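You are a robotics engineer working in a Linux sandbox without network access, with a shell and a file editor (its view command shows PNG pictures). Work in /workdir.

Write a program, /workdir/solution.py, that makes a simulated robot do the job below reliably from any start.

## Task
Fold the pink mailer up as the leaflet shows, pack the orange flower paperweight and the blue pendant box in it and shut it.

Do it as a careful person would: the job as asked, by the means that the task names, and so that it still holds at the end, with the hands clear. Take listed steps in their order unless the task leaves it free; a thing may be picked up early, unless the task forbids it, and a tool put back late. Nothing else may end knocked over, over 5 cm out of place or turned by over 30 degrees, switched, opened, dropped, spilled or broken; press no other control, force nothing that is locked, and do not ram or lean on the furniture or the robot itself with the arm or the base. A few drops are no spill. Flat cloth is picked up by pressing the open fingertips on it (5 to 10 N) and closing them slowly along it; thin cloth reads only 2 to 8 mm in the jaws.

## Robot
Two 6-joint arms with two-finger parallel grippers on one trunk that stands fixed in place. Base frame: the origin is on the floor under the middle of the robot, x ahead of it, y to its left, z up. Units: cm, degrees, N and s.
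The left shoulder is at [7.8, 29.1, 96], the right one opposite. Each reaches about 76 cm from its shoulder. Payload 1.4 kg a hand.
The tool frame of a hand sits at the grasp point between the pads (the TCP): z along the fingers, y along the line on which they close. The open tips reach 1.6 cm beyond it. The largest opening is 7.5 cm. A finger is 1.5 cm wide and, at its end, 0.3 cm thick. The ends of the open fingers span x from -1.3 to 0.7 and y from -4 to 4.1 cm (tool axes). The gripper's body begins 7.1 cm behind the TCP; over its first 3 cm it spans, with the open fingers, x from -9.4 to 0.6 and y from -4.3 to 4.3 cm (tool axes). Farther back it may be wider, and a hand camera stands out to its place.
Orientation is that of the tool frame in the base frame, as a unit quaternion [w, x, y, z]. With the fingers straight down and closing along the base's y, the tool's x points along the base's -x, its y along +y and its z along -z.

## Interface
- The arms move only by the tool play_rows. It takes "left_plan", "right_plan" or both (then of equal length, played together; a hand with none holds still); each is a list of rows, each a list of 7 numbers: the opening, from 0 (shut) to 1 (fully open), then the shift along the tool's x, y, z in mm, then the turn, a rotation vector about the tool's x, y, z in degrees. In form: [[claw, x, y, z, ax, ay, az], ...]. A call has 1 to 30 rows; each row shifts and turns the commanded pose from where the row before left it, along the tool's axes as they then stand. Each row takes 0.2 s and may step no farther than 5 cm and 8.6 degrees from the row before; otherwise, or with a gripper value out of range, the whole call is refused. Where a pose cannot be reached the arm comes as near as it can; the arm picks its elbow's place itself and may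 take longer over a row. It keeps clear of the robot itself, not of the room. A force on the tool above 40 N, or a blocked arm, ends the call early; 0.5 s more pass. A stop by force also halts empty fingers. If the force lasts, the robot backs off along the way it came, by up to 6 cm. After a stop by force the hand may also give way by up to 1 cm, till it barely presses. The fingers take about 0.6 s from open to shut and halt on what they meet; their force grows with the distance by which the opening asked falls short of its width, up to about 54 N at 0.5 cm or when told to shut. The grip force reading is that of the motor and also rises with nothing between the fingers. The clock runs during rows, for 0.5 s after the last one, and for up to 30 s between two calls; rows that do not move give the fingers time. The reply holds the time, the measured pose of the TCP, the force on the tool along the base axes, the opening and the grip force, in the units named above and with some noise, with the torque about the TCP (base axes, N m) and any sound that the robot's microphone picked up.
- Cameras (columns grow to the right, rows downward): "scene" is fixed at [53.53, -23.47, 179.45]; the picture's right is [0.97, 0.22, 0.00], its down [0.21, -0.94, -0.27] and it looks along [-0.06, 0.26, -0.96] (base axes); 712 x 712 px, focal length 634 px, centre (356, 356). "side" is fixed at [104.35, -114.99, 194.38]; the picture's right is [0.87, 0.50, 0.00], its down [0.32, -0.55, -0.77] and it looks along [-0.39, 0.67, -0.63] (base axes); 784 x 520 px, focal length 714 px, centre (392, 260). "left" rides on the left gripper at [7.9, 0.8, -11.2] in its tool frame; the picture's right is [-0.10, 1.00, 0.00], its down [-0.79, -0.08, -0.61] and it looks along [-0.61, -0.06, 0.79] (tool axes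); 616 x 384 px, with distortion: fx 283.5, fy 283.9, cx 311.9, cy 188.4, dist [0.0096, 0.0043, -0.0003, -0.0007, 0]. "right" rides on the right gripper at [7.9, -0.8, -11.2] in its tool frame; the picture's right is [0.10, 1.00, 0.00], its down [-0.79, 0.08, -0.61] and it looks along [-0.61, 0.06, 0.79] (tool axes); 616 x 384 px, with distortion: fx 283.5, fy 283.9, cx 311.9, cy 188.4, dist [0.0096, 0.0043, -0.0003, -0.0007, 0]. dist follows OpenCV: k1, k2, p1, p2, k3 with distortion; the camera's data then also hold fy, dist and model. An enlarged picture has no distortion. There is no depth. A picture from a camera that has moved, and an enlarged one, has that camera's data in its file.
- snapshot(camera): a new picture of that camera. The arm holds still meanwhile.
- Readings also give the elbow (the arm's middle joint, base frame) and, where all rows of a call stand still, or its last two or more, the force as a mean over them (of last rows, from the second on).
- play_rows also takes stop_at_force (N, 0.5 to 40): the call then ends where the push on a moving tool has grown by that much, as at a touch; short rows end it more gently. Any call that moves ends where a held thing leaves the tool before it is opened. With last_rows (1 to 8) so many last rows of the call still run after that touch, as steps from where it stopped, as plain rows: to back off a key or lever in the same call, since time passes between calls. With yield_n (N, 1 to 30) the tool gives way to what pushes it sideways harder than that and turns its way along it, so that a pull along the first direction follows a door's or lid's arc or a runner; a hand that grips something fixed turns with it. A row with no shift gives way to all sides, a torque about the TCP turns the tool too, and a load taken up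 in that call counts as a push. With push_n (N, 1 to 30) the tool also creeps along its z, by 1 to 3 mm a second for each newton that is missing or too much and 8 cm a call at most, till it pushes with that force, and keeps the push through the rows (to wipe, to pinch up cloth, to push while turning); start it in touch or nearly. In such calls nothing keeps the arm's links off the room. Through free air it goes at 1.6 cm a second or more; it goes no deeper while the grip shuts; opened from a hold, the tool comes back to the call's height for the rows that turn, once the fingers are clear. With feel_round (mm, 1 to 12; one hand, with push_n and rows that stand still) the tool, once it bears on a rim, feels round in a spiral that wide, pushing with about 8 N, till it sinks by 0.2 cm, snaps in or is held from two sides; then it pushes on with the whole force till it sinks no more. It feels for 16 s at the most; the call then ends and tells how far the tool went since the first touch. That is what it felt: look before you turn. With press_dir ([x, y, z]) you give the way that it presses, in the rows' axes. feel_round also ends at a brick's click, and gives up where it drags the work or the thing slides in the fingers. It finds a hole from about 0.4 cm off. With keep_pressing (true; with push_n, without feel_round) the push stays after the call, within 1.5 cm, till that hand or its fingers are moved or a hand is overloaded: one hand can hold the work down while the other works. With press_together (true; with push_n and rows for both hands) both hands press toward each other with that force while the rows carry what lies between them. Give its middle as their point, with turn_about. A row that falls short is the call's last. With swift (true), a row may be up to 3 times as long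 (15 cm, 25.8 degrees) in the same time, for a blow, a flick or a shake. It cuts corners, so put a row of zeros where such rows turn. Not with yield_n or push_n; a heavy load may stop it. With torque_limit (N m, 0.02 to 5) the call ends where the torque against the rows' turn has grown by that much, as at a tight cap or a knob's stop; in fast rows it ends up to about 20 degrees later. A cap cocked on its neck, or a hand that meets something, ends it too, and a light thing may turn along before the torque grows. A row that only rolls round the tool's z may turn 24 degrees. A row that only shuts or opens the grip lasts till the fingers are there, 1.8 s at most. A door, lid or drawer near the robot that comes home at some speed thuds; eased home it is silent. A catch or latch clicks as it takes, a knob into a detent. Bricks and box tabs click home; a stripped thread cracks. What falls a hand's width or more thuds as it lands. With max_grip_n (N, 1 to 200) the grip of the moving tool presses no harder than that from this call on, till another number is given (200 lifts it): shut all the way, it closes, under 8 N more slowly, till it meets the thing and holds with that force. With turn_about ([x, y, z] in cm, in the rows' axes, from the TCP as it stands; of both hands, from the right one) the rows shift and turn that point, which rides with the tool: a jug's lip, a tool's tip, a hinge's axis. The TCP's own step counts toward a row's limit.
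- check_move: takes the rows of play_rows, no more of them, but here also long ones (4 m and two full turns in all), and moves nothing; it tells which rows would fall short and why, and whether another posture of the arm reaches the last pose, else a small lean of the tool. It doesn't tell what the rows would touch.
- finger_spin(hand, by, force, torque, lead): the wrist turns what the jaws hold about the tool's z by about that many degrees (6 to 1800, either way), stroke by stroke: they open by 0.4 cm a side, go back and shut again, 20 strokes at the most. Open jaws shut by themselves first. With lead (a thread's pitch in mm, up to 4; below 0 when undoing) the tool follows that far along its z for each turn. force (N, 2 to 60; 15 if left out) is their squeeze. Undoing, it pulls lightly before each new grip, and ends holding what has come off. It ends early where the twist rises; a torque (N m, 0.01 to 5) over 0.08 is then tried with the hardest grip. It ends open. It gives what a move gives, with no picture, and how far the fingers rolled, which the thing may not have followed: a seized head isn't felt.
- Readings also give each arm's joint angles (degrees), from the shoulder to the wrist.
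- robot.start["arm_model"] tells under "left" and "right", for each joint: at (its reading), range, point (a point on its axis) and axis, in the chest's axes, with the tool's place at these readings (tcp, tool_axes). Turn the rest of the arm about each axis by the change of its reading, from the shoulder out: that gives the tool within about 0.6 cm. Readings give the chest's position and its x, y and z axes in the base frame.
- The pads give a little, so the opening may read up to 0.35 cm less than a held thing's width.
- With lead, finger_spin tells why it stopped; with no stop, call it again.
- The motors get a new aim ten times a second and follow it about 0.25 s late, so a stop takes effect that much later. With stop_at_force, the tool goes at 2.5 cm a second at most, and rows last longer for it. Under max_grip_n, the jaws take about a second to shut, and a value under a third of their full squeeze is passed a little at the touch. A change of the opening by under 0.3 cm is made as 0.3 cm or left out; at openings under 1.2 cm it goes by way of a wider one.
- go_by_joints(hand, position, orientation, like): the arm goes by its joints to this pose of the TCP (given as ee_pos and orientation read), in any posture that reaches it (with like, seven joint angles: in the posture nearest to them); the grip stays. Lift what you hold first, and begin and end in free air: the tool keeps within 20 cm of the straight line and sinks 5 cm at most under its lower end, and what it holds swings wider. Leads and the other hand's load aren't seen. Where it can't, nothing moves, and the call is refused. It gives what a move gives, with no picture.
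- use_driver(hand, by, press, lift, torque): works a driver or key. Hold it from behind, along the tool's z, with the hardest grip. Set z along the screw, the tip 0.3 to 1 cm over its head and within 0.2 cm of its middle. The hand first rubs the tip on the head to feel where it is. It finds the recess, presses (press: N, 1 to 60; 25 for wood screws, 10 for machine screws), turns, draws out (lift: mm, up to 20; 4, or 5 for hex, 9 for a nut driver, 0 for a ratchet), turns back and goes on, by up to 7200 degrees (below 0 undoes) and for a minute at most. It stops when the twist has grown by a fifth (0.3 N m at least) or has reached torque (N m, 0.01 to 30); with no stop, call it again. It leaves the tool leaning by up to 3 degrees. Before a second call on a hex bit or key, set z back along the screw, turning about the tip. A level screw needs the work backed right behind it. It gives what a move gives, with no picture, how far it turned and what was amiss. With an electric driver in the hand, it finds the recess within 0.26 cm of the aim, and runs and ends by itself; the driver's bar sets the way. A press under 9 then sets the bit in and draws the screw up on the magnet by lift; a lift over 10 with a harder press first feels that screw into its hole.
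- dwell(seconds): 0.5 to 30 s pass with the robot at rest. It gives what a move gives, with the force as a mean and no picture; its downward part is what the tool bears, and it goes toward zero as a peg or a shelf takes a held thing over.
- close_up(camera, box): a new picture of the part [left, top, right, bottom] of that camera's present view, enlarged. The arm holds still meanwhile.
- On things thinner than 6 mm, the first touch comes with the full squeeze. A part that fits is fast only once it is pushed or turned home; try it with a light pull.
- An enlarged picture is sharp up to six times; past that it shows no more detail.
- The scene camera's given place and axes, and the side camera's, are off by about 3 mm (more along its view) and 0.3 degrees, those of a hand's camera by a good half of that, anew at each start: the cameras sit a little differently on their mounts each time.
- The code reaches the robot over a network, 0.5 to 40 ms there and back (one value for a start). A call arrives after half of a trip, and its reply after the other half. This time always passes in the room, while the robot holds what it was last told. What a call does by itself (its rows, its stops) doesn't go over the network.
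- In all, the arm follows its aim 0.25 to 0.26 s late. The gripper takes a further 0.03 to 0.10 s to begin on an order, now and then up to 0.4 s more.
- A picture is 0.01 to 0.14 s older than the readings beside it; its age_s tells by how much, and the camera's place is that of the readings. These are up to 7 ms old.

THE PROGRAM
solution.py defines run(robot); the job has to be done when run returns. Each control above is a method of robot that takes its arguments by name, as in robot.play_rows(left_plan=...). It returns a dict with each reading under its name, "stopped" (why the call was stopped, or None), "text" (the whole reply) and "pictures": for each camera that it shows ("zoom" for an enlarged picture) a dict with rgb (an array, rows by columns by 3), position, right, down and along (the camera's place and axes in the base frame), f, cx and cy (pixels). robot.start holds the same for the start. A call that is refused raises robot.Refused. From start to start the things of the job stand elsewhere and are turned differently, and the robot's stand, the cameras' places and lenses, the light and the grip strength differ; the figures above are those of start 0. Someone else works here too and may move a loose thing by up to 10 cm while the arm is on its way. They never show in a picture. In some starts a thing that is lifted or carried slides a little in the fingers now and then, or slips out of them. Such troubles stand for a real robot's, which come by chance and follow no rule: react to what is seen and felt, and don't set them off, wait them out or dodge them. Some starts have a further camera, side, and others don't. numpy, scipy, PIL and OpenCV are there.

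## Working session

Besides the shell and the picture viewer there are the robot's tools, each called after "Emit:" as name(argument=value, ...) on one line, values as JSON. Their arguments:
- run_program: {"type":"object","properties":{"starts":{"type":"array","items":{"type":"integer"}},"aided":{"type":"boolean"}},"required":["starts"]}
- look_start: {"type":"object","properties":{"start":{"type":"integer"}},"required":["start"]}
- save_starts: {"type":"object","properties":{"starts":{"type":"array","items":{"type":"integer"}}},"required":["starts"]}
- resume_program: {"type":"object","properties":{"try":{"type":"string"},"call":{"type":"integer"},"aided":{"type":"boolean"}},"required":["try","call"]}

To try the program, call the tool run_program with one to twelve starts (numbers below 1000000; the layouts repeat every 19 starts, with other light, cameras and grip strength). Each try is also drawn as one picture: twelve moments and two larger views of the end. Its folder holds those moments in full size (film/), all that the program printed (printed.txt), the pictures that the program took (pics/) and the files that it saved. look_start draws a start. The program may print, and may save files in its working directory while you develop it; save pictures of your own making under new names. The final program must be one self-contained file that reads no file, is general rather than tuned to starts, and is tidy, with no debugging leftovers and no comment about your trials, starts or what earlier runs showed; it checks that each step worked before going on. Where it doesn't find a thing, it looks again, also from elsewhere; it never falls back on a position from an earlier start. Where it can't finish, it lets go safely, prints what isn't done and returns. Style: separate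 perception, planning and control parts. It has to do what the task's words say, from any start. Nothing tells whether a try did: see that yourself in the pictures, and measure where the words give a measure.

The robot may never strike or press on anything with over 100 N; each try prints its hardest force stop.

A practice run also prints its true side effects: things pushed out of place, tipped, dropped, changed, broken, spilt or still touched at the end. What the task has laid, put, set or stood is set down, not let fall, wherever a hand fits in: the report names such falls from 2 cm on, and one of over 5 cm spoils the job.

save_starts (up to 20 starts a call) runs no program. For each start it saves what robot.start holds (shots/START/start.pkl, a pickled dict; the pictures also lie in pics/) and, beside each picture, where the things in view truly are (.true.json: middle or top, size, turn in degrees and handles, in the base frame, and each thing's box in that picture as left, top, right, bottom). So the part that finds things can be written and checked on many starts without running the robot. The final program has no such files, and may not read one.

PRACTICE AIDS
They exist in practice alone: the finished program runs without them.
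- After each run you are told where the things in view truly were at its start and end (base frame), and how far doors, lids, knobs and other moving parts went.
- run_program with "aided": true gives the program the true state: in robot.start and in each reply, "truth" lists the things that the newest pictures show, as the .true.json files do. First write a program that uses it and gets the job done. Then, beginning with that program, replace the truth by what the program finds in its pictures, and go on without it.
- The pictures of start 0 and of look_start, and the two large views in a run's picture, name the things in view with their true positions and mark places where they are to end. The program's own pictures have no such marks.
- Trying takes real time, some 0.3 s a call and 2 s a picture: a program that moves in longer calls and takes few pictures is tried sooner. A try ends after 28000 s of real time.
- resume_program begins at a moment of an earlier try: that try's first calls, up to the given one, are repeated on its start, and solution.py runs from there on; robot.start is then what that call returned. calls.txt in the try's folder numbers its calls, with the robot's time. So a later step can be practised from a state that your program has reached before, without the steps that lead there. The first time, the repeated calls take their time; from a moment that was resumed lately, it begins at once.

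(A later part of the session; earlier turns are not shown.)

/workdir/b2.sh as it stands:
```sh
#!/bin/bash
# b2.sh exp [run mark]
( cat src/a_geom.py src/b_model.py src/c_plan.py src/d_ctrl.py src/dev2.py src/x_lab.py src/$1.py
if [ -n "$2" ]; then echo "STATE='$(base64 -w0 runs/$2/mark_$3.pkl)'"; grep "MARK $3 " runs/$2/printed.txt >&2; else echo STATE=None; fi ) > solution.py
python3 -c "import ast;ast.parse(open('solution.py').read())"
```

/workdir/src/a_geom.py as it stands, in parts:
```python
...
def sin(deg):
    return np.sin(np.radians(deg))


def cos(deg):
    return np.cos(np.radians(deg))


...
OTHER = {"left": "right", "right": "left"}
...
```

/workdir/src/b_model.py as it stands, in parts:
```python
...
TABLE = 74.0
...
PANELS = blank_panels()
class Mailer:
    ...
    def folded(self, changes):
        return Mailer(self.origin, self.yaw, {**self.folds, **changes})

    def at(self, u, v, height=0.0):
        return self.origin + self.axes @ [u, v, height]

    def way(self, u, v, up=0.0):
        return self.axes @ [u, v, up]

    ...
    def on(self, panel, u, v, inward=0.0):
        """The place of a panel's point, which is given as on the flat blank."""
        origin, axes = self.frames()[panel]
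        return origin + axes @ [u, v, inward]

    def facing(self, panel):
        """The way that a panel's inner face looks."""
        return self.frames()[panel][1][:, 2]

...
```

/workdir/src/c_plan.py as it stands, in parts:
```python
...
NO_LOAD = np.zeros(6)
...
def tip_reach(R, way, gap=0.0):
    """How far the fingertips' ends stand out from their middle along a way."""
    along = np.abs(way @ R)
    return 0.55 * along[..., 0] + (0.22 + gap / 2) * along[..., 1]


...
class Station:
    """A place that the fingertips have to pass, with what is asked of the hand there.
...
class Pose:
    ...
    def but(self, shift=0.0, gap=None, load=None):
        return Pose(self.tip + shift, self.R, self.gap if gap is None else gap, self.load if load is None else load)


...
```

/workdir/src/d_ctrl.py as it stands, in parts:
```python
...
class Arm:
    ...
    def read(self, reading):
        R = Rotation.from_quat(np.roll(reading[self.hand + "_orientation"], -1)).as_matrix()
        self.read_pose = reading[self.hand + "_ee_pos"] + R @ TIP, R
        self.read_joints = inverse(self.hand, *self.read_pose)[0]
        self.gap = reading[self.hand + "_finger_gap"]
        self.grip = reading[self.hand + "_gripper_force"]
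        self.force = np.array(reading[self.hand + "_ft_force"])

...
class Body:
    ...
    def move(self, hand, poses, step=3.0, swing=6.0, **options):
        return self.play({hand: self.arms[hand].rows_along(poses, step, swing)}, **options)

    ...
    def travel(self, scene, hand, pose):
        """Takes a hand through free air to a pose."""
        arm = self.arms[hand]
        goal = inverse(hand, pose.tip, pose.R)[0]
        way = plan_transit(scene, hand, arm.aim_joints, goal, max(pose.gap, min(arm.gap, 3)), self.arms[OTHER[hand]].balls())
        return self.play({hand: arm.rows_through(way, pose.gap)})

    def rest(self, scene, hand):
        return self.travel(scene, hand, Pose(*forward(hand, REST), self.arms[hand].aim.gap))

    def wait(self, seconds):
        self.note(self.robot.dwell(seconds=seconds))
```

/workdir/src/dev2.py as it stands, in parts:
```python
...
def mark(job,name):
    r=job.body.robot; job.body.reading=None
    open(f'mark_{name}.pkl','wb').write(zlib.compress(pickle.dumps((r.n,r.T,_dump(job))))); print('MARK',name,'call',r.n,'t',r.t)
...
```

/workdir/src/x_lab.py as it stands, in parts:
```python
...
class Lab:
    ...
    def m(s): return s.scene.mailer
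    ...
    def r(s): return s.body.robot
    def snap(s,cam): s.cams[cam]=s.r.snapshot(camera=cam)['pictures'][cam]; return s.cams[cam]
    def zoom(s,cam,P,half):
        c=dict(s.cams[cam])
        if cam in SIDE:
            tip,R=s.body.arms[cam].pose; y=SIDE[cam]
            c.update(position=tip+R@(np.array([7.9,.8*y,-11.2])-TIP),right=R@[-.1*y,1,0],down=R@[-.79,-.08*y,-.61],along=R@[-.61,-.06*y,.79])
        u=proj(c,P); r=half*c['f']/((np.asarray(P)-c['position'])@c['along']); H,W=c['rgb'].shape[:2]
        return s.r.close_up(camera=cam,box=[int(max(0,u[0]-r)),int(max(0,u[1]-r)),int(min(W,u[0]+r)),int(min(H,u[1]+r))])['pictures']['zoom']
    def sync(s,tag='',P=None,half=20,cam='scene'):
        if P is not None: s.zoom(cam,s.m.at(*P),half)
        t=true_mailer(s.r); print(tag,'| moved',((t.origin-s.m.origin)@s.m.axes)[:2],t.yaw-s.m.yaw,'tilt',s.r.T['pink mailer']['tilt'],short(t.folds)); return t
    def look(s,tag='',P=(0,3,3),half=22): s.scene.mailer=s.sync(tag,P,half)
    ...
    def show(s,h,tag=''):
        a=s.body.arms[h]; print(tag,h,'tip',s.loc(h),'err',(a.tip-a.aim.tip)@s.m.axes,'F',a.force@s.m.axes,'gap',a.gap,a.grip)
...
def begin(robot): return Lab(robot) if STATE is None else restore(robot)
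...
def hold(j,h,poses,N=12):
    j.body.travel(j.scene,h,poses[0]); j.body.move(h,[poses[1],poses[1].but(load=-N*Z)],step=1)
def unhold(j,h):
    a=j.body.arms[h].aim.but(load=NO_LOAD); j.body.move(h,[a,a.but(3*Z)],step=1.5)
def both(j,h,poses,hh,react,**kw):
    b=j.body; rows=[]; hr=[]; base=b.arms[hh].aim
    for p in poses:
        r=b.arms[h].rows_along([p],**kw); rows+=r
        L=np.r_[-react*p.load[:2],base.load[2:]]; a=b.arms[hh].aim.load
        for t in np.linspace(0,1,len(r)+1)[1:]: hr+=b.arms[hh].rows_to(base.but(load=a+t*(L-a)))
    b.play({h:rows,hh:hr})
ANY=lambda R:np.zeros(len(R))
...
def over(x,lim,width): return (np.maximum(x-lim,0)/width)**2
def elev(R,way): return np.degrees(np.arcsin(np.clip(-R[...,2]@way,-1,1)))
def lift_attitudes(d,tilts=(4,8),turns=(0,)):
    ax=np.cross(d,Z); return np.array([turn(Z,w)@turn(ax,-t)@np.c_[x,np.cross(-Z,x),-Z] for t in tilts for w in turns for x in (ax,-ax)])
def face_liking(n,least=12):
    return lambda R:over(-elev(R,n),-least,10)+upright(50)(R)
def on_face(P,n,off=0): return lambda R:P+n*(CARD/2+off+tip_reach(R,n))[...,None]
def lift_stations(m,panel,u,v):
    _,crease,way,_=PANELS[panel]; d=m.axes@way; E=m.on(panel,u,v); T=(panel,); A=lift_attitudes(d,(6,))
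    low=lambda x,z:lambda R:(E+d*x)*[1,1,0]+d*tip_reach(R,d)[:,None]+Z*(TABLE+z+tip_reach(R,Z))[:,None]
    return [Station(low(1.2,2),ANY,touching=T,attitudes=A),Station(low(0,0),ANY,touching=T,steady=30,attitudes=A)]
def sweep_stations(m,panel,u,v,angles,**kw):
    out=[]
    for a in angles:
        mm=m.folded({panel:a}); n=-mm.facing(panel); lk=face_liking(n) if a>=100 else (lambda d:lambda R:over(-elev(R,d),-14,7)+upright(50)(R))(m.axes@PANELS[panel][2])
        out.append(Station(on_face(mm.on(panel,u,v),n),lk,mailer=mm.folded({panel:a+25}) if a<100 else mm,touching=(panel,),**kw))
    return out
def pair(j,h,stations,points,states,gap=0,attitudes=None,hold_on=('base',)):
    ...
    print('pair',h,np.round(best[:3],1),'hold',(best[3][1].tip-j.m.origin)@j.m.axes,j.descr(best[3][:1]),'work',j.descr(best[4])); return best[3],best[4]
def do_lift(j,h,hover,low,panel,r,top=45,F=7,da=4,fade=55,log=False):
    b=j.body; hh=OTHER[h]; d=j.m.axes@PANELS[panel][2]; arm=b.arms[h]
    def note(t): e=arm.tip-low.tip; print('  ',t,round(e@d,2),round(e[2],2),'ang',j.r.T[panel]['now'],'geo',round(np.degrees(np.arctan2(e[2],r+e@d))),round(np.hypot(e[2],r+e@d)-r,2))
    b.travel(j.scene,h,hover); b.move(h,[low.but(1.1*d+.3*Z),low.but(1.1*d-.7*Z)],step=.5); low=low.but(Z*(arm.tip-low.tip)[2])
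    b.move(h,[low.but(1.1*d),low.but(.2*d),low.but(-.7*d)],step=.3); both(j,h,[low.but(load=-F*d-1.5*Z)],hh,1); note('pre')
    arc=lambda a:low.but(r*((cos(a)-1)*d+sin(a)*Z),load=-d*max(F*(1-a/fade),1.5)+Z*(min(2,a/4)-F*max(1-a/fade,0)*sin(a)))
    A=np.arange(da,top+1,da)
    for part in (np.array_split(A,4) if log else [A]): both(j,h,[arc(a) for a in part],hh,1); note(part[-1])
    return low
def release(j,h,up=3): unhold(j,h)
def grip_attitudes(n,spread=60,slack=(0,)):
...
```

```bash
cd /workdir && cat > src/e14.py <<'E'
def setup(j,h,panel,u,v,mode,tilt,holds):
    b=j.body; m=j.m; d=m.axes@PANELS[panel][2]; E=m.on(panel,u,v)*[1,1,0]+TABLE*Z; gap=3.5 if mode=='pad' else 0
    A=lift_attitudes(d,(tilt,)); n=lambda R:R[...,1]*np.sign(R[...,1]@d)[...,None]
    low=lambda x,z:lambda R:E+d*x+Z*(z+(.25 if gap else .5)*sin(tilt))+n(R)*(-gap/2 if gap else .25)
    st=[Station(low(1.2,2),ANY,gap,touching=(panel,),attitudes=A),Station(low(0,0),ANY,gap,touching=(panel,),steady=30,attitudes=A),Station(low(-2,4),ANY,gap,touching=(panel,),steady=30,attitudes=A)]
    hp,wp=pair(j,h,st,[m.at(u,v,.15) for u,v in holds],[m]); hold(j,OTHER[h],hp,18); return wp,d
def touch(j,h,wp,d,F):
    b=j.body; arm=b.arms[h]; low=wp[1]
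    b.travel(j.scene,h,wp[0]); b.move(h,[low.but(1.1*d+.3*Z),low.but(1.1*d-.7*Z)],step=.5); low=low.but(Z*(arm.tip-low.tip)[2])
    b.move(h,[low.but(1.1*d),low.but(.2*d),low.but(-.7*d)],step=.3); both(j,h,[low.but(load=-F*d-2*Z)],OTHER[h],1); return low
def note(j,h,low,d,panel,r,t):
    e=j.body.arms[h].tip-low.tip; print('  ',t,round(e@d,2),round(e[2],2),'ang',j.r.T[panel]['now'],'geo',round(np.degrees(np.arctan2(e[2],r+e@d)),1),round(np.hypot(e[2],r+e@d)-r,2))
def trial(j,h,panel,u,v,r,mode,tilt,F,da,top,holds,fade=70,wait=0):
    b=j.body; print(panel,mode,tilt,F,da,top); wp,d=setup(j,h,panel,u,v,mode,tilt,holds); j.zoom('scene',j.m.on(panel,u,v),5); low=touch(j,h,wp,d,F); note(j,h,low,d,panel,r,'pre')
    arc=lambda a:low.but(r*((cos(a)-1)*d+sin(a)*Z),load=-d*F*(1-a/fade)+Z*min(1.5,a/4))
    both(j,h,[arc(a) for a in np.arange(da,top+.1,da)],OTHER[h],1); note(j,h,low,d,panel,r,'top')
    for k in range(wait): b.wait(1); note(j,h,low,d,panel,r,'wait')
    a=b.arms[h].aim; both(j,h,[a.but(load=NO_LOAD),a.but(2*d,load=NO_LOAD),a.but(3*d+4*Z,load=NO_LOAD)],OTHER[h],1); unhold(j,OTHER[h]); j.scene.mailer=j.sync('  rest',(u,v,0),6)
def run(robot):
    j=begin(robot); b=j.body; j.snap('scene')
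    trial(j,'left','front wall',-3,-10.37,5.22,'pad',15,8,4,8,[(3,3),(3,0)],wait=3)
    trial(j,'left','left front ear',-13.22,-7.4,4.73,'shut',6,6,4,44,[(-2,-4),(2,-4)])
    trial(j,'left','left back ear',-13.22,7.4,4.73,'pad',15,6,4,44,[(-2,4),(2,4)])
    trial(j,'left','left inner wall',-19.88,-2.5,9,'pad',15,6,3,33,[(-2,-2),(2,-2)])
    b.rest(j.scene,'left'); b.rest(j.scene,'right')
    trial(j,'right','right front ear',13.22,-7.4,4.73,'pad',15,6,8,48,[(2,-4),(-2,-4)])
    trial(j,'right','right inner wall',19.88,-2.5,6,'shut',6,6,4,44,[(2,-2),(-2,-2)])
    b.rest(j.scene,'left'); b.rest(j.scene,'right'); j.look('end')
E
./b2.sh e14 021_start9 flat
```

```text
MARK flat call 41 t 0
```

Emit:
resume_program(try="021_start9", call=41, aided=true)

```text
start 9: the program crashed; ended at 87 s after 18 calls; force stops 0; side effects: none; picture: runs/024_start9/film.png
truly, at the start (base frame, cm): pink mailer middle [41.8, 21.4, 74.1], turned -86.0 degrees; orange flower paperweight middle [52.8, -17.4, 76.2], turned -56.0 degrees; pink mailer inside top [42.2, 21.4, 74.3], turned -86.0 degrees; blue pendant box middle [61.5, -11.5, 76.1], turned -51.0 degrees; pink mailer front wall middle [34.1, 20.8, 74.1], turned to 0.0 degrees (shut 90.0, open 0.0); pink mailer left front ear middle [33.4, 31.5, 74.1], turned to -0.0 degrees (shut 90.0, open 0.0); pink mailer right front ear middle [35.0, 10.1, 74.1], turned to -0.0 degrees (shut 90.0, open 0.0); pink mailer left outer wall middle [41.0, 32.8, 74.1], turned to -0.0 degrees (shut 90.0, open 0.0); pink mailer right outer wall middle [42.7, 9.9, 74.1], turned to -0.0 degrees (shut 90.0, open 0.0); pink mailer left wall top middle [40.8, 35.8, 74.1], turned to -0.0 degrees (shut 90.0, open 0.0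); pink mailer back wall middle [49.6, 21.9, 74.1], turned to -0.0 degrees (shut 90.0, open 0.0); pink mailer left inner wall middle [40.6, 38.7, 74.1], turned to -0.0 degrees (shut 90.0, open 0.0); pink mailer right wall top middle [42.9, 6.9, 74.1], turned to -0.0 degrees (shut 90.0, open 0.0); pink mailer left back ear middle [48.7, 32.6, 74.1], turned to 0.0 degrees (shut 90.0, open 0.0); pink mailer right back ear middle [50.3, 11.2, 74.1], turned to 0.0 degrees (shut 90.0, open 0.0); pink mailer right inner wall middle [43.1, 4.0, 74.1], turned to -0.0 degrees (shut 90.0, open 0.0)
truly, at the end (base frame, cm): pink mailer middle [43.8, 14.0, 74.1], turned -80.0 degrees; orange flower paperweight middle [52.8, -17.4, 76.2], turned -56.0 degrees; pink mailer inside top [44.2, 14.1, 74.3], turned -80.0 degrees; blue pendant box middle [61.5, -11.5, 76.1], turned -51.0 degrees; pink mailer front wall middle [36.2, 12.6, 74.2], turned to 0.9 degrees (shut 90.0, open 0.0); pink mailer left front ear middle [34.4, 23.2, 74.2], turned to 0.0 degrees (shut 90.0, open 0.0); pink mailer back wall middle [51.5, 15.4, 74.2], turned to 0.0 degrees (shut 90.0, open 0.0); pink mailer left outer wall middle [41.8, 25.3, 74.2], turned to 0.0 degrees (shut 90.0, open 0.0); pink mailer left back ear middle [49.5, 25.9, 74.2], turned to 0.0 degrees (shut 90.0, open 0.0); pink mailer right outer wall middle [45.9, 2.7, 74.2], turned to 0.0 degrees (shut 90.0, open 0.0); pink mailer right back ear middle [53.3, 4.8, 74.2], turned to 0.0 degrees (shut 90.0, open 0.0); pink mailer right front ear middle [38.2, 2.1, 74.2], turned to 0.0 degrees (shut 90.0, open 0.0); pink mailer left wall top middle [41.2, 28.3, 74.2], turned to 0.0 degrees (shut 90.0, open 0.0); pink mailer lid middle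 [59.0, 16.8, 74.2], turned to -0.0 degrees (shut 90.0, open 0.0); pink mailer right wall top middle [46.4, -0.2, 74.2], turned to -0.0 degrees (shut 90.0, open 0.0); pink mailer left inner wall middle [40.7, 31.1, 74.2], turned to -0.0 degrees (shut 90.0, open 0.0)
truly, parts that move: pink mailer front wall turns from 90 (shut) to 0 (open) degrees: 0 at the start, 0 to 4.2 on the way, 0.9 at the end; pink mailer left front ear turns from 90 (shut) to 0 (open) degrees: -0 at the start, -0 to -0 on the way, 0 at the end; pink mailer right front ear turns from 90 (shut) to 0 (open) degrees: -0 at the start, -0 to -0 on the way, 0 at the end; pink mailer left outer wall turns from 90 (shut) to 0 (open) degrees: -0 at the start, -0 to -0 on the way, 0 at the end; pink mailer right outer wall turns from 90 (shut) to 0 (open) degrees: -0 at the start, -0 to -0 on the way, 0 at the end; pink mailer left wall top turns from 90 (shut) to 0 (open) degrees: -0 at the start, -0 to -0 on the way, 0 at the end; pink mailer back wall turns from 90 (shut) to 0 (open) degrees: -0 at the start, -0 to -0 on the way, 0 at the end; pink mailer left inner wall turns from 90 (shut) to 0 (open) degrees: -0 at the start, -0 to -0 on the way, -0 at the end
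front wall pad 15 8 4 8
pair left [3.4 2.9 0.5] hold [3.  3.  0.7] 48@-13/x-71 work 15@-90/x180 15@-90/x180 15@-90/x180
   pre -0.09 0.19 ang 0.0 geo 2.1 -0.09
   top -0.13 0.59 ang 3.4 geo 6.7 -0.1
   wait -0.13 0.64 ang 3.7 geo 7.1 -0.09
   wait -0.16 0.65 ang 4.0 geo 7.3 -0.12
   wait -0.16 0.67 ang 4.2 geo 7.5 -0.11
  rest | moved [0. 0.] 0.0 tilt 0 
left front ear shut 6 6 4 44
pair left [1.5 1.  0.4] hold [-2.   -4.    0.44] 24@-45/x-121 work 6@180/x-90 6@180/x-90 6@180/x-90
TEXT 57 ['right hand out of reach, approached as far as the arm can: row 19 (row 19: the arm would meet the other arm; short by 3.0 cm and 4.0 degrees)']
TEXT 58 ['right hand out of reach, approached as far as the arm can: row 1 (row 1: the arm would meet the other arm; short by 2.8 cm and 4.0 degrees)']
Traceback (most recent call last):
  File "solution.py", line 790, in run
    trial(j,'left','left front ear',-13.22,-7.4,4.73,'shut',6,6,4,44,[(-2,-4),(2,-4)])
    ~~~~~^^^^^^^^^^^^^^^^^^^^^^^^^^^^^^^^^^^^^^^^^^^^^^^^^^^^^^^^^^^^^^^^^^^^^^^^^^^^^
  File "solution.py", line 782, in trial
    b=j.body; print(panel,mode,tilt,F,da,top); wp,d=setup(j,h,panel,u,v,mode,tilt,holds); j.zoom('scene',j.m.on(panel,u,v),5); low=touch(j,h,wp,d,F); note(j,h,low,d,panel,r,'pre')
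                                                                                                                                   ~~~~~^^^^^^^^^^^^
  File "solution.py", line 777, in touch
    b.travel(j.scene,h,wp[0]); b.move(h,[low.but(1.1*d+.3*Z),low.but(1.1*d-.7*Z)],step=.5); low=low.but(Z*(arm.tip-low.tip)[2])
    ~~~~~~~~^^^^^^^^^^^^^^^^^
  File "solution.py", line 557, in travel
    way = plan_transit(scene, hand, arm.aim_joints, goal, max(pose.gap, min(arm.gap, 3)), self.arms[OTHER[hand]].balls())
  File "solution.py", line 407, in plan_transit
    raise Stuck(f"no free way for the {hand} arm")
<run_path>.Stuck: no free way for the left arm
```

```bash
cd /workdir && sed -i "/trial(j,'left','front wall'/d; s/unhold(j,OTHER\[h\]); j.scene.mailer=j.sync('  rest',(u,v,0),6)/unhold(j,OTHER[h]); b.rest(j.scene,h); j.scene.mailer=j.sync('  rest',(u,v,0),6)/" src/e14.py && ./b2.sh e14 021_start9 flat
```

```text
MARK flat call 41 t 0
```

Emit:
resume_program(try="021_start9", call=41, aided=true)

```text
start 9: the program ran to its end; ended at 170 s after 66 calls; force stops 0; side effects: none; picture: runs/025_start9/film.png
truly, at the start (base frame, cm): pink mailer middle [41.8, 21.4, 74.1], turned -86.0 degrees; orange flower paperweight middle [52.8, -17.4, 76.2], turned -56.0 degrees; pink mailer inside top [42.2, 21.4, 74.3], turned -86.0 degrees; blue pendant box middle [61.5, -11.5, 76.1], turned -51.0 degrees; pink mailer front wall middle [34.1, 20.8, 74.1], turned to 0.0 degrees (shut 90.0, open 0.0); pink mailer left front ear middle [33.4, 31.5, 74.1], turned to -0.0 degrees (shut 90.0, open 0.0); pink mailer right front ear middle [35.0, 10.1, 74.1], turned to -0.0 degrees (shut 90.0, open 0.0); pink mailer left outer wall middle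 [41.0, 32.8, 74.1], turned to -0.0 degrees (shut 90.0, open 0.0); pink mailer right outer wall middle [42.7, 9.9, 74.1], turned to -0.0 degrees (shut 90.0, open 0.0); pink mailer left wall top middle [40.8, 35.8, 74.1], turned to -0.0 degrees (shut 90.0, open 0.0); pink mailer back wall middle [49.6, 21.9, 74.1], turned to -0.0 degrees (shut 90.0, open 0.0); pink mailer left inner wall middle [40.6, 38.7, 74.1], turned to -0.0 degrees (shut 90.0, open 0.0); pink mailer right wall top middle [42.9, 6.9, 74.1], turned to -0.0 degrees (shut 90.0, open 0.0); pink mailer left back ear middle [48.7, 32.6, 74.1], turned to 0.0 degrees (shut 90.0, open 0.0); pink mailer right back ear middle [50.3, 11.2, 74.1], turned to 0.0 degrees (shut 90.0, open 0.0); pink mailer right inner wall middle [43.1, 4.0, 74.1], turned to -0.0 degrees (shut 90.0, open 0.0)
truly, at the end (base frame, cm): pink mailer middle [43.9, 14.1, 74.1], turned -80.0 degrees; orange flower paperweight middle [52.8, -17.4, 76.2], turned -56.0 degrees; pink mailer inside top [44.3, 14.2, 74.3], turned -80.0 degrees; blue pendant box middle [61.5, -11.5, 76.1], turned -51.0 degrees; pink mailer left front ear middle [34.5, 23.3, 74.4], turned to 7.7 degrees (shut 90.0, open 0.0); pink mailer left inner wall middle [40.8, 31.2, 74.3], turned to 0.2 degrees (shut 90.0, open 0.0); pink mailer left wall top middle [41.3, 28.4, 74.2], turned to 0.1 degrees (shut 90.0, open 0.0); pink mailer left outer wall middle [41.9, 25.4, 74.2], turned to 0.8 degrees (shut 90.0, open 0.0); pink mailer front wall middle [36.3, 12.7, 74.2], turned to 0.0 degrees (shut 90.0, open 0.0); pink mailer left back ear middle [49.5, 26.0, 74.3], turned to 3.6 degrees (shut 90.0, open 0.0)
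truly, parts that move: pink mailer front wall turns from 90 (shut) to 0 (open) degrees: 0 at the start, 0 to 0 on the way, 0 at the end; pink mailer left front ear turns from 90 (shut) to 0 (open) degrees: -0 at the start, -0 to 7.7 on the way, 7.7 at the end; pink mailer right front ear turns from 90 (shut) to 0 (open) degrees: -0 at the start, -0 to 46.3 on the way, 18.5 at the end; pink mailer left outer wall turns from 90 (shut) to 0 (open) degrees: -0 at the start, -0 to 13.5 on the way, 0.8 at the end; pink mailer right outer wall turns from 90 (shut) to 0 (open) degrees: -0 at the start, -0 to 0.2 on the way, 0.2 at the end; pink mailer left wall top turns from 90 (shut) to 0 (open) degrees: -0 at the start, -0 to 13.6 on the way, 0.1 at the end; pink mailer back wall turns from 90 (shut) to 0 (open) degrees: -0 at the start, -0 to -0 on the way, 0 at the end; pink mailer left inner wall turns from 90 (shut) to 0 (open) degrees: -0 at the start, -0 to 12.6 on the way, 0.2 at the end
left front ear shut 6 6 4 44
pair left [1.5 1.1 0.4] hold [-2.   -4.    0.44] 24@-45/x-121 work 6@180/x-90 6@180/x-90 6@180/x-90
   pre -0.2 0.11 ang 0.0 geo 1.5 -0.2
   top -2.37 3.45 ang 7.7 geo 55.6 -0.55
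  rest | moved [0. 0.] 0.0 tilt 0 LFE=8
left back ear pad 15 6 4 44
pair left [1.7 1.1 0.5] hold [-2.    4.    0.45] 32@-54/x-149 work 15@180/x-90 15@180/x-90 15@180/x-90
   pre -0.23 0.1 ang -0.0 geo 1.3 -0.23
   top -2.72 3.5 ang 3.6 geo 60.1 -0.7
  rest | moved [-0.08  0.12] 0.0 tilt 0 LFE=8 LBE=4
left inner wall pad 15 6 3 33
pair left [1.  0.6 0.4] hold [-2.   -2.    0.44] 24@-45/x-149 work 15@180/x-90 15@180/x-90 15@180/x-90
   pre -0.0 0.08 ang -0.0 geo 0.5 -0.0
   top -1.41 5.1 ang 12.6 geo 33.9 0.14
  rest | moved [0. 0.] 0.0 tilt 0 LFE=8 LBE=4
right front ear pad 15 6 8 48
pair right [1.2 0.7 0.5] hold [ 2.   -4.    0.43] 16@180/x-61 work 15@-0/x-90 15@-0/x-90 15@-0/x-90
   pre -0.36 0.14 ang -0.0 geo 1.8 -0.36
   top -1.77 3.83 ang 46.3 geo 52.4 0.11
  rest | moved [0. 0.] 0.0 tilt 0 RFE=18 LFE=8 LBE=4
right inner wall shut 6 6 4 44
pair right [1.8 0.1 1.7] hold [ 2.  -2.   0.3] 0@0/x-60 work 6@-0/x-90 6@-0/x-90 6@-0/x-90
   pre -0.21 0.14 ang -0.0 geo 1.4 -0.21
   top -3.1 4.52 ang -0.2 geo 57.3 -0.63
  rest | moved [0. 0.] 0.0 tilt 0 RFE=18 LFE=8 LBE=4
end | moved [0. 0.] 0.0 tilt 0 RFE=18 LFE=8 LBE=4
```

```bash
cd /workdir && ls runs/022_start9/pics | head -50; cat tools/mont.py
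```

```text
053_zoom.json
053_zoom.png
054_scene.json
054_scene.png
055_left.json
055_left.png
059_zoom.json
059_zoom.png
069_zoom.json
069_zoom.png
078_zoom.json
078_zoom.png
088_zoom.json
088_zoom.png
098_zoom.json
098_zoom.png
105_zoom.json
105_zoom.png
107_zoom.json
107_zoom.png
109_zoom.json
109_zoom.png
118_zoom.json
118_zoom.png
128_zoom.json
128_zoom.png
137_zoom.json
137_zoom.png
146_zoom.json
146_zoom.png
155_zoom.json
155_zoom.png
164_zoom.json
164_zoom.png
173_zoom.json
173_zoom.png
import sys,cv2,glob,numpy as np
# mont.py out cols size files...
out,cols,size=sys.argv[1],int(sys.argv[2]),int(sys.argv[3]); fs=sys.argv[4:]
ims=[]
for f in fs:
    im=cv2.imread(f); k=size/max(im.shape[:2]); im=cv2.resize(im,None,fx=k,fy=k,interpolation=cv2.INTER_AREA)
    cv2.putText(im,f.split('/')[-1][:-4],(3,14),0,.5,(0,255,255),1); ims.append(im)
H=max(i.shape[0] for i in ims); W=max(i.shape[1] for i in ims)
ims=[np.pad(i,((0,H-i.shape[0]),(0,W-i.shape[1]),(0,0))) for i in ims]
while len(ims)%cols: ims.append(ims[0]*0)
cv2.imwrite(out,np.vstack([np.hstack(ims[k:k+cols]) for k in range(0,len(ims),cols)]))
```

```bash
cd /workdir && python3 tools/mont.py pics/m.png 2 600 runs/022_start9/pics/105_zoom.png runs/022_start9/pics/107_zoom.png
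```

```text
(no output)
```

View /workdir/pics/m.png

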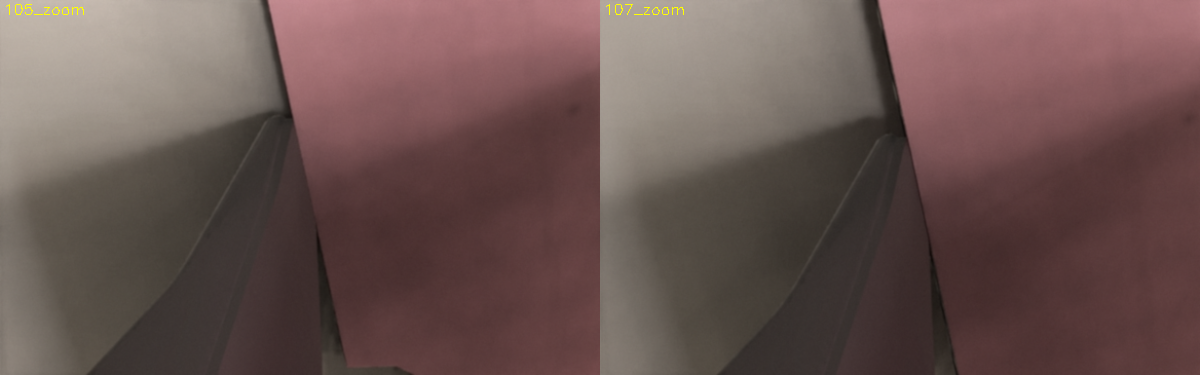

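```bash
cd /workdir && cat > src/e15.py <<'E'
def setup(j,h,panel,u,v,gap,tilt,holds):
    b=j.body; m=j.m; d=m.axes@PANELS[panel][2]; E=m.on(panel,u,v)*[1,1,0]+TABLE*Z
    A=lift_attitudes(d,(tilt,)); n=lambda R:R[...,1]*np.sign(R[...,1]@d)[...,None]
    low=lambda x,z:lambda R:E+d*x+Z*(z+.25*sin(tilt))-n(R)*gap/2
    st=[Station(low(1.2,2),ANY,gap,touching=(panel,),attitudes=A),Station(low(0,0),ANY,gap,touching=(panel,),steady=30,attitudes=A),Station(low(-1,4),ANY,gap,touching=(panel,),steady=30,attitudes=A)]
    hp,wp=pair(j,h,st,[m.at(u,v,.15) for u,v in holds],[m]); hold(j,OTHER[h],hp,22); return wp,d,E
def note(j,h,E,d,panel,t):
    a=j.body.arms[h]; tip,R=a.pose; e=tip+R[:,1]*np.sign(R[:,1]@d)*a.gap/2-E; print('  ',t,'finger',round(e@d,2),round(e[2],2),'gap',a.gap,a.grip,'F',round(a.force@d,1),a.force[2],'ang',j.r.T[panel]['now'])
def trial(j,h,panel,u,v,G,ff,holds,tilt=12,gap=6,H=3,step=.5):
    b=j.body; arm=b.arms[h]; hh=OTHER[h]; print(panel,G,ff,tilt); wp,d,E=setup(j,h,panel,u,v,gap,tilt,holds); j.zoom('scene',j.m.on(panel,u,v),5); low=wp[1]; N=lambda t:note(j,h,E,d,panel,t)
    b.travel(j.scene,h,wp[0]); b.move(h,[low.but(1.1*d+.3*Z),low.but(1.1*d-.7*Z)],step=.5); N('down'); low=low.but(Z*(arm.tip-low.tip)[2])
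    b.move(h,[low.but(1.1*d),low.but(.2*d),low.but(-.7*d,load=-1.5*Z)],step=.3); N('edge')
    low=low.but(gap=0,load=-ff*d-2.5*Z); b.move(h,[low]*3,max_grip_n=G); N('shut'); b.wait(1); N('wait')
    for z in (.7,H/2,H): b.move(h,[low.but(z*Z,load=-ff*d*(1-z/H)+Z)],step=step); N(z)
    b.move(h,[arm.aim.but(gap=4,load=NO_LOAD)]*2+[arm.aim.but(3*Z+d,gap=4,load=NO_LOAD)],max_grip_n=200); unhold(j,hh); b.rest(j.scene,h); j.scene.mailer=j.sync('  rest',(u,v,0),6)
def run(robot):
    j=begin(robot); b=j.body; j.snap('scene')
    trial(j,'left','left front ear',-13.22,-7.4,3,4,[(-2,-4),(2,-4)])
    trial(j,'left','left back ear',-13.22,7.4,5,7,[(-2,4),(2,4)])
    trial(j,'left','front wall',-3,-10.37,8,10,[(3,3),(3,0)])
E
./b2.sh e15 021_start9 flat
```

```text
MARK flat call 41 t 0
```

Emit:
resume_program(try="021_start9", call=41, aided=true)

```text
start 9: the program ran to its end; ended at 132 s after 46 calls; force stops 0; side effects: none; picture: runs/026_start9/film.png
truly, at the start (base frame, cm): pink mailer middle [41.8, 21.4, 74.1], turned -86.0 degrees; orange flower paperweight middle [52.8, -17.4, 76.2], turned -56.0 degrees; pink mailer inside top [42.2, 21.4, 74.3], turned -86.0 degrees; blue pendant box middle [61.5, -11.5, 76.1], turned -51.0 degrees; pink mailer front wall middle [34.1, 20.8, 74.1], turned to 0.0 degrees (shut 90.0, open 0.0); pink mailer left front ear middle [33.4, 31.5, 74.1], turned to -0.0 degrees (shut 90.0, open 0.0); pink mailer right front ear middle [35.0, 10.1, 74.1], turned to -0.0 degrees (shut 90.0, open 0.0); pink mailer left outer wall middle [41.0, 32.8, 74.1], turned to -0.0 degrees (shut 90.0, open 0.0); pink mailer right outer wall middle [42.7, 9.9, 74.1], turned to -0.0 degrees (shut 90.0, open 0.0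); pink mailer left wall top middle [40.8, 35.8, 74.1], turned to -0.0 degrees (shut 90.0, open 0.0); pink mailer back wall middle [49.6, 21.9, 74.1], turned to -0.0 degrees (shut 90.0, open 0.0); pink mailer left inner wall middle [40.6, 38.7, 74.1], turned to -0.0 degrees (shut 90.0, open 0.0); pink mailer right wall top middle [42.9, 6.9, 74.1], turned to -0.0 degrees (shut 90.0, open 0.0); pink mailer left back ear middle [48.7, 32.6, 74.1], turned to 0.0 degrees (shut 90.0, open 0.0); pink mailer right back ear middle [50.3, 11.2, 74.1], turned to 0.0 degrees (shut 90.0, open 0.0); pink mailer right inner wall middle [43.1, 4.0, 74.1], turned to -0.0 degrees (shut 90.0, open 0.0)
truly, at the end (base frame, cm): pink mailer middle [45.1, 13.5, 74.1], turned -83.0 degrees; orange flower paperweight middle [52.8, -17.4, 76.2], turned -56.0 degrees; pink mailer inside top [45.5, 13.6, 74.3], turned -83.0 degrees; blue pendant box middle [61.5, -11.5, 76.1], turned -51.0 degrees; pink mailer back wall middle [52.8, 14.5, 74.2], turned to 0.2 degrees (shut 90.0, open 0.0); pink mailer right outer wall middle [46.5, 2.1, 74.2], turned to 0.1 degrees (shut 90.0, open 0.0); pink mailer right back ear middle [54.0, 3.8, 74.2], turned to 0.2 degrees (shut 90.0, open 0.0); pink mailer right wall top middle [46.8, -0.9, 74.2], turned to 0.0 degrees (shut 90.0, open 0.0); pink mailer front wall middle [37.3, 12.6, 74.2], turned to 0.0 degrees (shut 90.0, open 0.0); pink mailer right front ear middle [38.8, 1.9, 74.2], turned to 0.4 degrees (shut 90.0, open 0.0); pink mailer right inner wall middle [47.2, -3.7, 74.2], turned to 0.0 degrees (shut 90.0, open 0.0); pink mailer lid middle [60.4, 15.4, 74.2], turned to 0.3 degrees (shut 90.0, open 0.0); pink mailer right lid wing middle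 [61.6, 5.9, 74.2], turned to 0.0 degrees (shut 90.0, open 0.0); pink mailer left back ear middle [51.3, 25.1, 74.5], turned to 8.0 degrees (shut 90.0, open 0.0); pink mailer left outer wall middle [43.6, 24.9, 74.2], turned to 0.0 degrees (shut 90.0, open 0.0); pink mailer left front ear middle [36.1, 23.2, 74.4], turned to 7.0 degrees (shut 90.0, open 0.0)
truly, parts that move: pink mailer front wall turns from 90 (shut) to 0 (open) degrees: 0 at the start, 0 to 0.2 on the way, 0 at the end; pink mailer left front ear turns from 90 (shut) to 0 (open) degrees: -0 at the start, -0 to 20.7 on the way, 7 at the end; pink mailer right front ear turns from 90 (shut) to 0 (open) degrees: -0 at the start, -0 to 0.4 on the way, 0.4 at the end; pink mailer left outer wall turns from 90 (shut) to 0 (open) degrees: -0 at the start, -0 to 0.3 on the way, 0 at the end; pink mailer right outer wall turns from 90 (shut) to 0 (open) degrees: -0 at the start, -0 to 0.1 on the way, 0.1 at the end; pink mailer left wall top turns from 90 (shut) to 0 (open) degrees: -0 at the start, -0 to -0 on the way, 0 at the end; pink mailer back wall turns from 90 (shut) to 0 (open) degrees: -0 at the start, -0 to 0.2 on the way, 0.2 at the end; pink mailer left inner wall turns from 90 (shut) to 0 (open) degrees: -0 at the start, -0 to -0 on the way, -0 at the end
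left front ear 3 4 12
pair left [1.7 0.8 0.4] hold [ 2.   -4.    0.43] 16@-60/x-121 work 12@180/x-90 12@180/x-90 12@180/x-90
   down finger 1.32 -0.05 gap 6.03 0.2 F 1.4 10.4 ang 0.0
   edge finger 0.26 -0.01 gap 6.06 0.8 F 5.1 5.1 ang 0.0
   shut finger -0.24 0.05 gap 4.3 0.1 F 3.0 2.2 ang 0.0
   wait finger -0.28 0.04 gap 3.75 2.5 F 4.3 1.4 ang -0.0
   0.7 finger -0.32 0.78 gap 3.75 2.1 F 5.1 -3.6 ang 7.7
   1.5 finger -0.55 1.82 gap 2.58 1.6 F 3.8 -2.2 ang 20.7
   3 finger -2.72 3.75 gap 0.0 43.7 F 0.8 -4.1 ang 7.0
  rest | moved [0. 0.] 0.0 tilt 0 LFE=7
left back ear 5 7 12
pair left [1.7 1.2 0.5] hold [-2.    4.    0.45] 32@-54/x-149 work 12@180/x-90 12@180/x-90 12@180/x-90
   down finger 1.24 -0.1 gap 6.01 0.0 F 2.0 5.8 ang 0.0
   edge finger -0.14 -0.06 gap 6.01 0.0 F 2.9 3.0 ang 0.0
   shut finger -0.53 0.02 gap 3.93 2.7 F 5.3 1.8 ang -0.0
   wait finger -0.57 0.01 gap 3.44 3.6 F 5.4 0.3 ang -0.0
   0.7 finger -0.5 0.31 gap 3.44 3.5 F 5.3 -4.1 ang 2.4
   1.5 finger -0.66 1.45 gap 2.04 1.8 F 4.9 -3.6 ang 16.2
   3 finger -2.32 3.27 gap 0.0 43.2 F 0.6 -3.7 ang 8.0
  rest | moved [0.02 0.1 ] 0.0 tilt 0 LFE=7 LBE=8
front wall 8 10 12
pair left [3.5 3.  0.5] hold [3.   3.   0.55] 48@-13/x-94 work 12@-90/x180 12@-90/x180 12@-90/x180
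   down finger 1.37 0.01 gap 6.01 0.0 F -0.1 10.3 ang 0.0
   edge finger 0.73 0.05 gap 6.01 0.2 F 7.2 5.9 ang 0.0
   shut finger -1.78 0.33 gap 4.14 3.2 F 4.6 -1.3 ang 0.2
   wait finger -6.71 1.68 gap 2.16 0.0 F -0.3 -3.4 ang -0.0
   0.7 finger -7.81 3.37 gap 0.22 0.1 F -0.0 -4.1 ang -0.0
   1.5 finger -6.63 3.51 gap 0.0 43.6 F -0.6 -4.5 ang -0.0
   3 finger -3.86 3.93 gap 0.0 43.5 F -1.7 -3.8 ang -0.0
  rest | moved [0.7  1.09] -3.0 tilt 0 LFE=7 LBE=8
```

```bash
cd /workdir && python3 - <<'E'
s=open('src/x_lab.py').read()
a=s.index('def lift_stations'); b=s.index('def sweep_stations')
s=s[:a]+s[b:]
a=s.index('def do_lift'); b=s.index('def release')
s=s[:a]+'''def fnote(j,h,E,d,panel,t):
    a=j.body.arms[h]; tip,R=a.pose; e=tip+R[:,1]*np.sign(R[:,1]@d)*a.gap/2-E; print('  ',t,'finger',round(e@d,2),round(e[2],2),'gap',a.gap,a.grip,'F',round(a.force@d,1),a.force[2],'ang',j.r.T[panel]['now'])
def lift_stations(m,panel,u,v,gap=6,tilt=12):
    d=m.axes@PANELS[panel][2]; E=m.on(panel,u,v)*[1,1,0]+TABLE*Z; A=lift_attitudes(d,(tilt,)); n=lambda R:R[...,1]*np.sign(R[...,1]@d)[...,None]
    low=lambda x,z:lambda R:E+d*x+Z*(z+.25*sin(tilt))-n(R)*gap/2
    return [Station(low(x,z),ANY,gap,touching=(panel,),steady=30,attitudes=A) for x,z in((1.2,2),(0,0),(-1,4))]
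def do_lift(j,h,wp,panel,u,v,r,top=46,G=5,ff=7,da=3,log=False):
    b=j.body; arm=b.arms[h]; m=j.m; d=m.axes@PANELS[panel][2]; E=m.on(panel,u,v)*[1,1,0]+TABLE*Z; low=wp[1]; N=lambda t:fnote(j,h,E,d,panel,t)
    b.travel(j.scene,h,wp[0]); b.move(h,[low.but(1.1*d+.3*Z),low.but(1.1*d-.7*Z)],step=.5); low=low.but(Z*(arm.tip-low.tip)[2])
    b.move(h,[low.but(1.1*d),low.but(.2*d),low.but(-.7*d,load=-1.5*Z)],step=.3)
    low=low.but(gap=0,load=-ff*d-3*Z); b.move(h,[low]*5,max_grip_n=G); N('shut')
    arc=lambda a:low.but(r*((cos(a)-1)*d+sin(a)*Z),load=-ff*d+Z*(min(1,a/4-1)-ff*.5*sin(a)))
    A=np.arange(da,top+1,da)
    for part in (np.array_split(A,3) if log else [A]): b.move(h,[arc(a) for a in part]); N(part[-1])
    a=arm.aim.but(gap=7,load=NO_LOAD); b.move(h,[a,a,a.but(d),a.but(2*Z+1.5*d)],max_grip_n=200)
def wedge_stations(m,wall,s,angles=(30,60,90,120,145,164),u=6.5):
    sv=1 if wall=='back wall' else -1; ear=('right ' if s>0 else 'left ')+wall.split()[0]+' ear'; d=m.way(s,0); T=(wall,ear); v=sv*8.2
    lk=lambda R:over(-elev(R,d),-47,5)+(R[:,:,0]@d/.4)**2+(R[:,2,0]/.25)**2
    low=lambda uu,z:lambda R:m.at(s*uu,v)+Z*(z+tip_reach(R,Z))[:,None]
    out=[Station(low(14.6,2),lk,touching=T),Station(low(14.2,.15),lk,touching=T,steady=30),Station(low(9,.15),lk,mailer=m.folded({ear:60}),touching=T,steady=30)]
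    for a in angles:
        mm=m.folded({wall:a,ear:10 if a>100 else 45}); n=-mm.facing(wall)
        lk2=(lambda R,a=a:over(-elev(R,d),-(45 if a<45 else 30),6)+over(elev(R,m.way(0,-sv)),0,8)) if a<75 else face_liking(n,10)
        out.append(Station(on_face(mm.on(wall,s*u,sv*(8.6 if a<45 else 9.3)),n),lk2,mailer=mm,touching=T+(('lid',ear.split()[0]+' lid wing') if sv>0 else ())))
    return out
'''+s[b:]
open('src/x_lab.py','w').write(s)
E
cat > src/e16.py <<'E'
def run(robot):
    j=begin(robot); b=j.body; j.snap('scene'); m=j.m; h='left'; hh='right'; p='front wall'; ear='left front ear'
    A=(30,60,90,120,145,164); m2=m.folded({ear:18})
    st=lift_stations(m,ear,-13.22,-7.4); w=wedge_stations(m2,p,-1,A); w[0].steady=0
    hp,wp=pair(j,h,st+w,[m.at(u,v,.15) for u,v in((-2,2),(0,2),(2,2))],[m,m.folded({p:164})])
    hold(j,hh,hp,22); j.zoom('scene',m.at(-8,-7),7); do_lift(j,h,wp,ear,-13.22,-7.4,4.73,log=True); j.scene.mailer=j.sync('lifted'); wp=wp[3:]
    b.travel(j.scene,h,wp[0]); b.move(h,wp[1:3],step=.8); j.sync('root'); j.show(h)
    for a,q in zip(A,wp[3:]):
        n=m.folded({p:a}).facing(p); b.move(h,[q.but(load=3*n+(m.way(2,0) if a<45 else 0))],step=.8,swing=4); j.sync(f'a{a}',(-5,-4,2),8); j.show(h)
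    b.wait(3); b.move(h,[wp[7],wp[6],wp[5],wp[5].but(2*m.way(0,-1)+3*Z)],step=1.5); unhold(j,hh); j.look('F'); b.rest(j.scene,h); b.rest(j.scene,hh); j.look('F'); mark(j,'F')
E
./b2.sh e16 021_start9 flat
```

```text
MARK flat call 41 t 0
```

Emit:
resume_program(try="021_start9", call=41, aided=true)

```text
start 9: the program ran to its end; ended at 109 s after 33 calls; force stops 0; side effects: none; picture: runs/027_start9/film.png
truly, at the start (base frame, cm): pink mailer middle [41.8, 21.4, 74.1], turned -86.0 degrees; orange flower paperweight middle [52.8, -17.4, 76.2], turned -56.0 degrees; pink mailer inside top [42.2, 21.4, 74.3], turned -86.0 degrees; blue pendant box middle [61.5, -11.5, 76.1], turned -51.0 degrees; pink mailer front wall middle [34.1, 20.8, 74.1], turned to 0.0 degrees (shut 90.0, open 0.0); pink mailer left front ear middle [33.4, 31.5, 74.1], turned to -0.0 degrees (shut 90.0, open 0.0); pink mailer right front ear middle [35.0, 10.1, 74.1], turned to -0.0 degrees (shut 90.0, open 0.0); pink mailer left outer wall middle [41.0, 32.8, 74.1], turned to -0.0 degrees (shut 90.0, open 0.0); pink mailer right outer wall middle [42.7, 9.9, 74.1], turned to -0.0 degrees (shut 90.0, open 0.0); pink mailer left wall top middle [40.8, 35.8, 74.1], turned to -0.0 degrees (shut 90.0, open 0.0); pink mailer back wall middle [49.6, 21.9, 74.1], turned to -0.0 degrees (shut 90.0, open 0.0); pink mailer left inner wall middle [40.6, 38.7, 74.1], turned to -0.0 degrees (shut 90.0, open 0.0); pink mailer right wall top middle [42.9, 6.9, 74.1], turned to -0.0 degrees (shut 90.0, open 0.0); pink mailer left back ear middle [48.7, 32.6, 74.1], turned to 0.0 degrees (shut 90.0, open 0.0); pink mailer right back ear middle [50.3, 11.2, 74.1],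 turned to 0.0 degrees (shut 90.0, open 0.0); pink mailer right inner wall middle [43.1, 4.0, 74.1], turned to -0.0 degrees (shut 90.0, open 0.0)
truly, at the end (base frame, cm): pink mailer middle [44.2, 13.5, 74.1], turned -77.0 degrees; orange flower paperweight middle [52.8, -17.4, 76.2], turned -56.0 degrees; pink mailer inside top [44.5, 13.6, 74.3], turned -77.0 degrees; blue pendant box middle [61.5, -11.5, 76.1], turned -51.0 degrees; pink mailer left front ear middle [34.6, 20.9, 76.2], turned to 65.3 degrees (shut 90.0, open 0.0); pink mailer left inner wall middle [40.2, 30.4, 74.2], turned to -0.0 degrees (shut 90.0, open 0.0); pink mailer left wall top middle [40.9, 27.6, 74.2], turned to -0.0 degrees (shut 90.0, open 0.0); pink mailer left outer wall middle [41.5, 24.7, 74.2], turned to 0.1 degrees (shut 90.0, open 0.0); pink mailer left back ear middle [49.2, 25.7, 74.2], turned to 0.0 degrees (shut 90.0, open 0.0); pink mailer front wall middle [36.6, 11.7, 74.2], turned to 0.6 degrees (shut 90.0, open 0.0)
truly, parts that move: pink mailer front wall turns from 90 (shut) to 0 (open) degrees: 0 at the start, 0 to 0.6 on the way, 0.6 at the end; pink mailer left front ear turns from 90 (shut) to 0 (open) degrees: -0 at the start, -0 to 127.7 on the way, 65.3 at the end; pink mailer right front ear turns from 90 (shut) to 0 (open) degrees: -0 at the start, -0 to -0 on the way, 0 at the end; pink mailer left outer wall turns from 90 (shut) to 0 (open) degrees: -0 at the start, -0 to 0.1 on the way, 0.1 at the end; pink mailer right outer wall turns from 90 (shut) to 0 (open) degrees: -0 at the start, -0 to 0.1 on the way, 0.1 at the end; pink mailer left wall top turns from 90 (shut) to 0 (open) degrees: -0 at the start, -0 to -0 on the way, -0 at the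 end; pink mailer back wall turns from 90 (shut) to 0 (open) degrees: -0 at the start, -0 to -0 on the way, 0 at the end; pink mailer left inner wall turns from 90 (shut) to 0 (open) degrees: -0 at the start, -0 to -0 on the way, -0 at the end
pair left [14.4  1.8 12.1] hold [0.   2.   0.45] 32@-36/x-121 work 12@180/x-90 12@180/x-90 12@180/x-90 48@180/x-90 48@180/x-90 48@180/x-90 48@-167/x-65 32@-162/x-62 24@-158/x-61 24@-158/x-61 24@-158/x-61 24@-158/x-61
   shut finger -0.78 0.08 gap 3.43 2.6 F 5.7 0.1 ang 0.1
   15 finger -1.43 1.41 gap 2.67 3.4 F 7.9 -3.3 ang 15.0
   30 finger -1.96 2.7 gap 2.67 3.4 F 8.1 -1.2 ang 31.8
   45 finger -5.4 4.95 gap 1.06 0.0 F 3.1 2.5 ang 82.5
lifted | moved [0.64 0.19] 3.0 tilt 0 LFE=43
root | moved [0. 0.] 0.0 tilt 0 LFE=44
 left tip [-10.33  -8.44   0.08] err [-0.26 -0.56 -0.23] F [-1.95  3.12 -3.9 ] gap 0.0 43.8
a30 | moved [0. 0.] 0.0 tilt 0 LFE=128
 left tip [-7.32 -7.93  2.14] err [0.26 0.25 0.67] F [-2.88  2.2  -4.4 ] gap 0.0 44.0
a60 | moved [0. 0.] 0.0 tilt 0 LFE=115
 left tip [-6.87 -5.06  4.57] err [0.68 2.56 1.16] F [-1.63  0.48 -4.2 ] gap 0.0 43.9
a90 | moved [0. 0.] 0.0 tilt 0 LFE=65
 left tip [-6.94 -3.09  5.01] err [0.51 2.6  0.71] F [-0.84 -0.52 -4.3 ] gap 0.0 44.1
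a120 | moved [0. 0.] 0.0 tilt 0 LFE=65
 left tip [-7.31 -1.43  4.2 ] err [0.03 1.99 0.14] F [ 0.63 -5.28  1.3 ] gap 0.0 43.8
a145 | moved [0. 0.] 0.0 tilt 0 LFE=65
 left tip [-7.56 -0.66  2.61] err [-0.31  1.17 -0.3 ] F [-0.07 -5.63  2.5 ] gap 0.0 43.3
a164 | moved [0. 0.] 0.0 tilt 0 LFE=65
 left tip [-7.6  -0.66  1.28] err [-0.39  0.41 -0.36] F [ 0.19 -4.97  2.4 ] gap 0.0 44.3
F | moved [-0.07  0.12] 0.0 tilt 0 LFE=65
F | moved [0. 0.] 0.0 tilt 0 LFE=65
MARK F call 74 t 0
```

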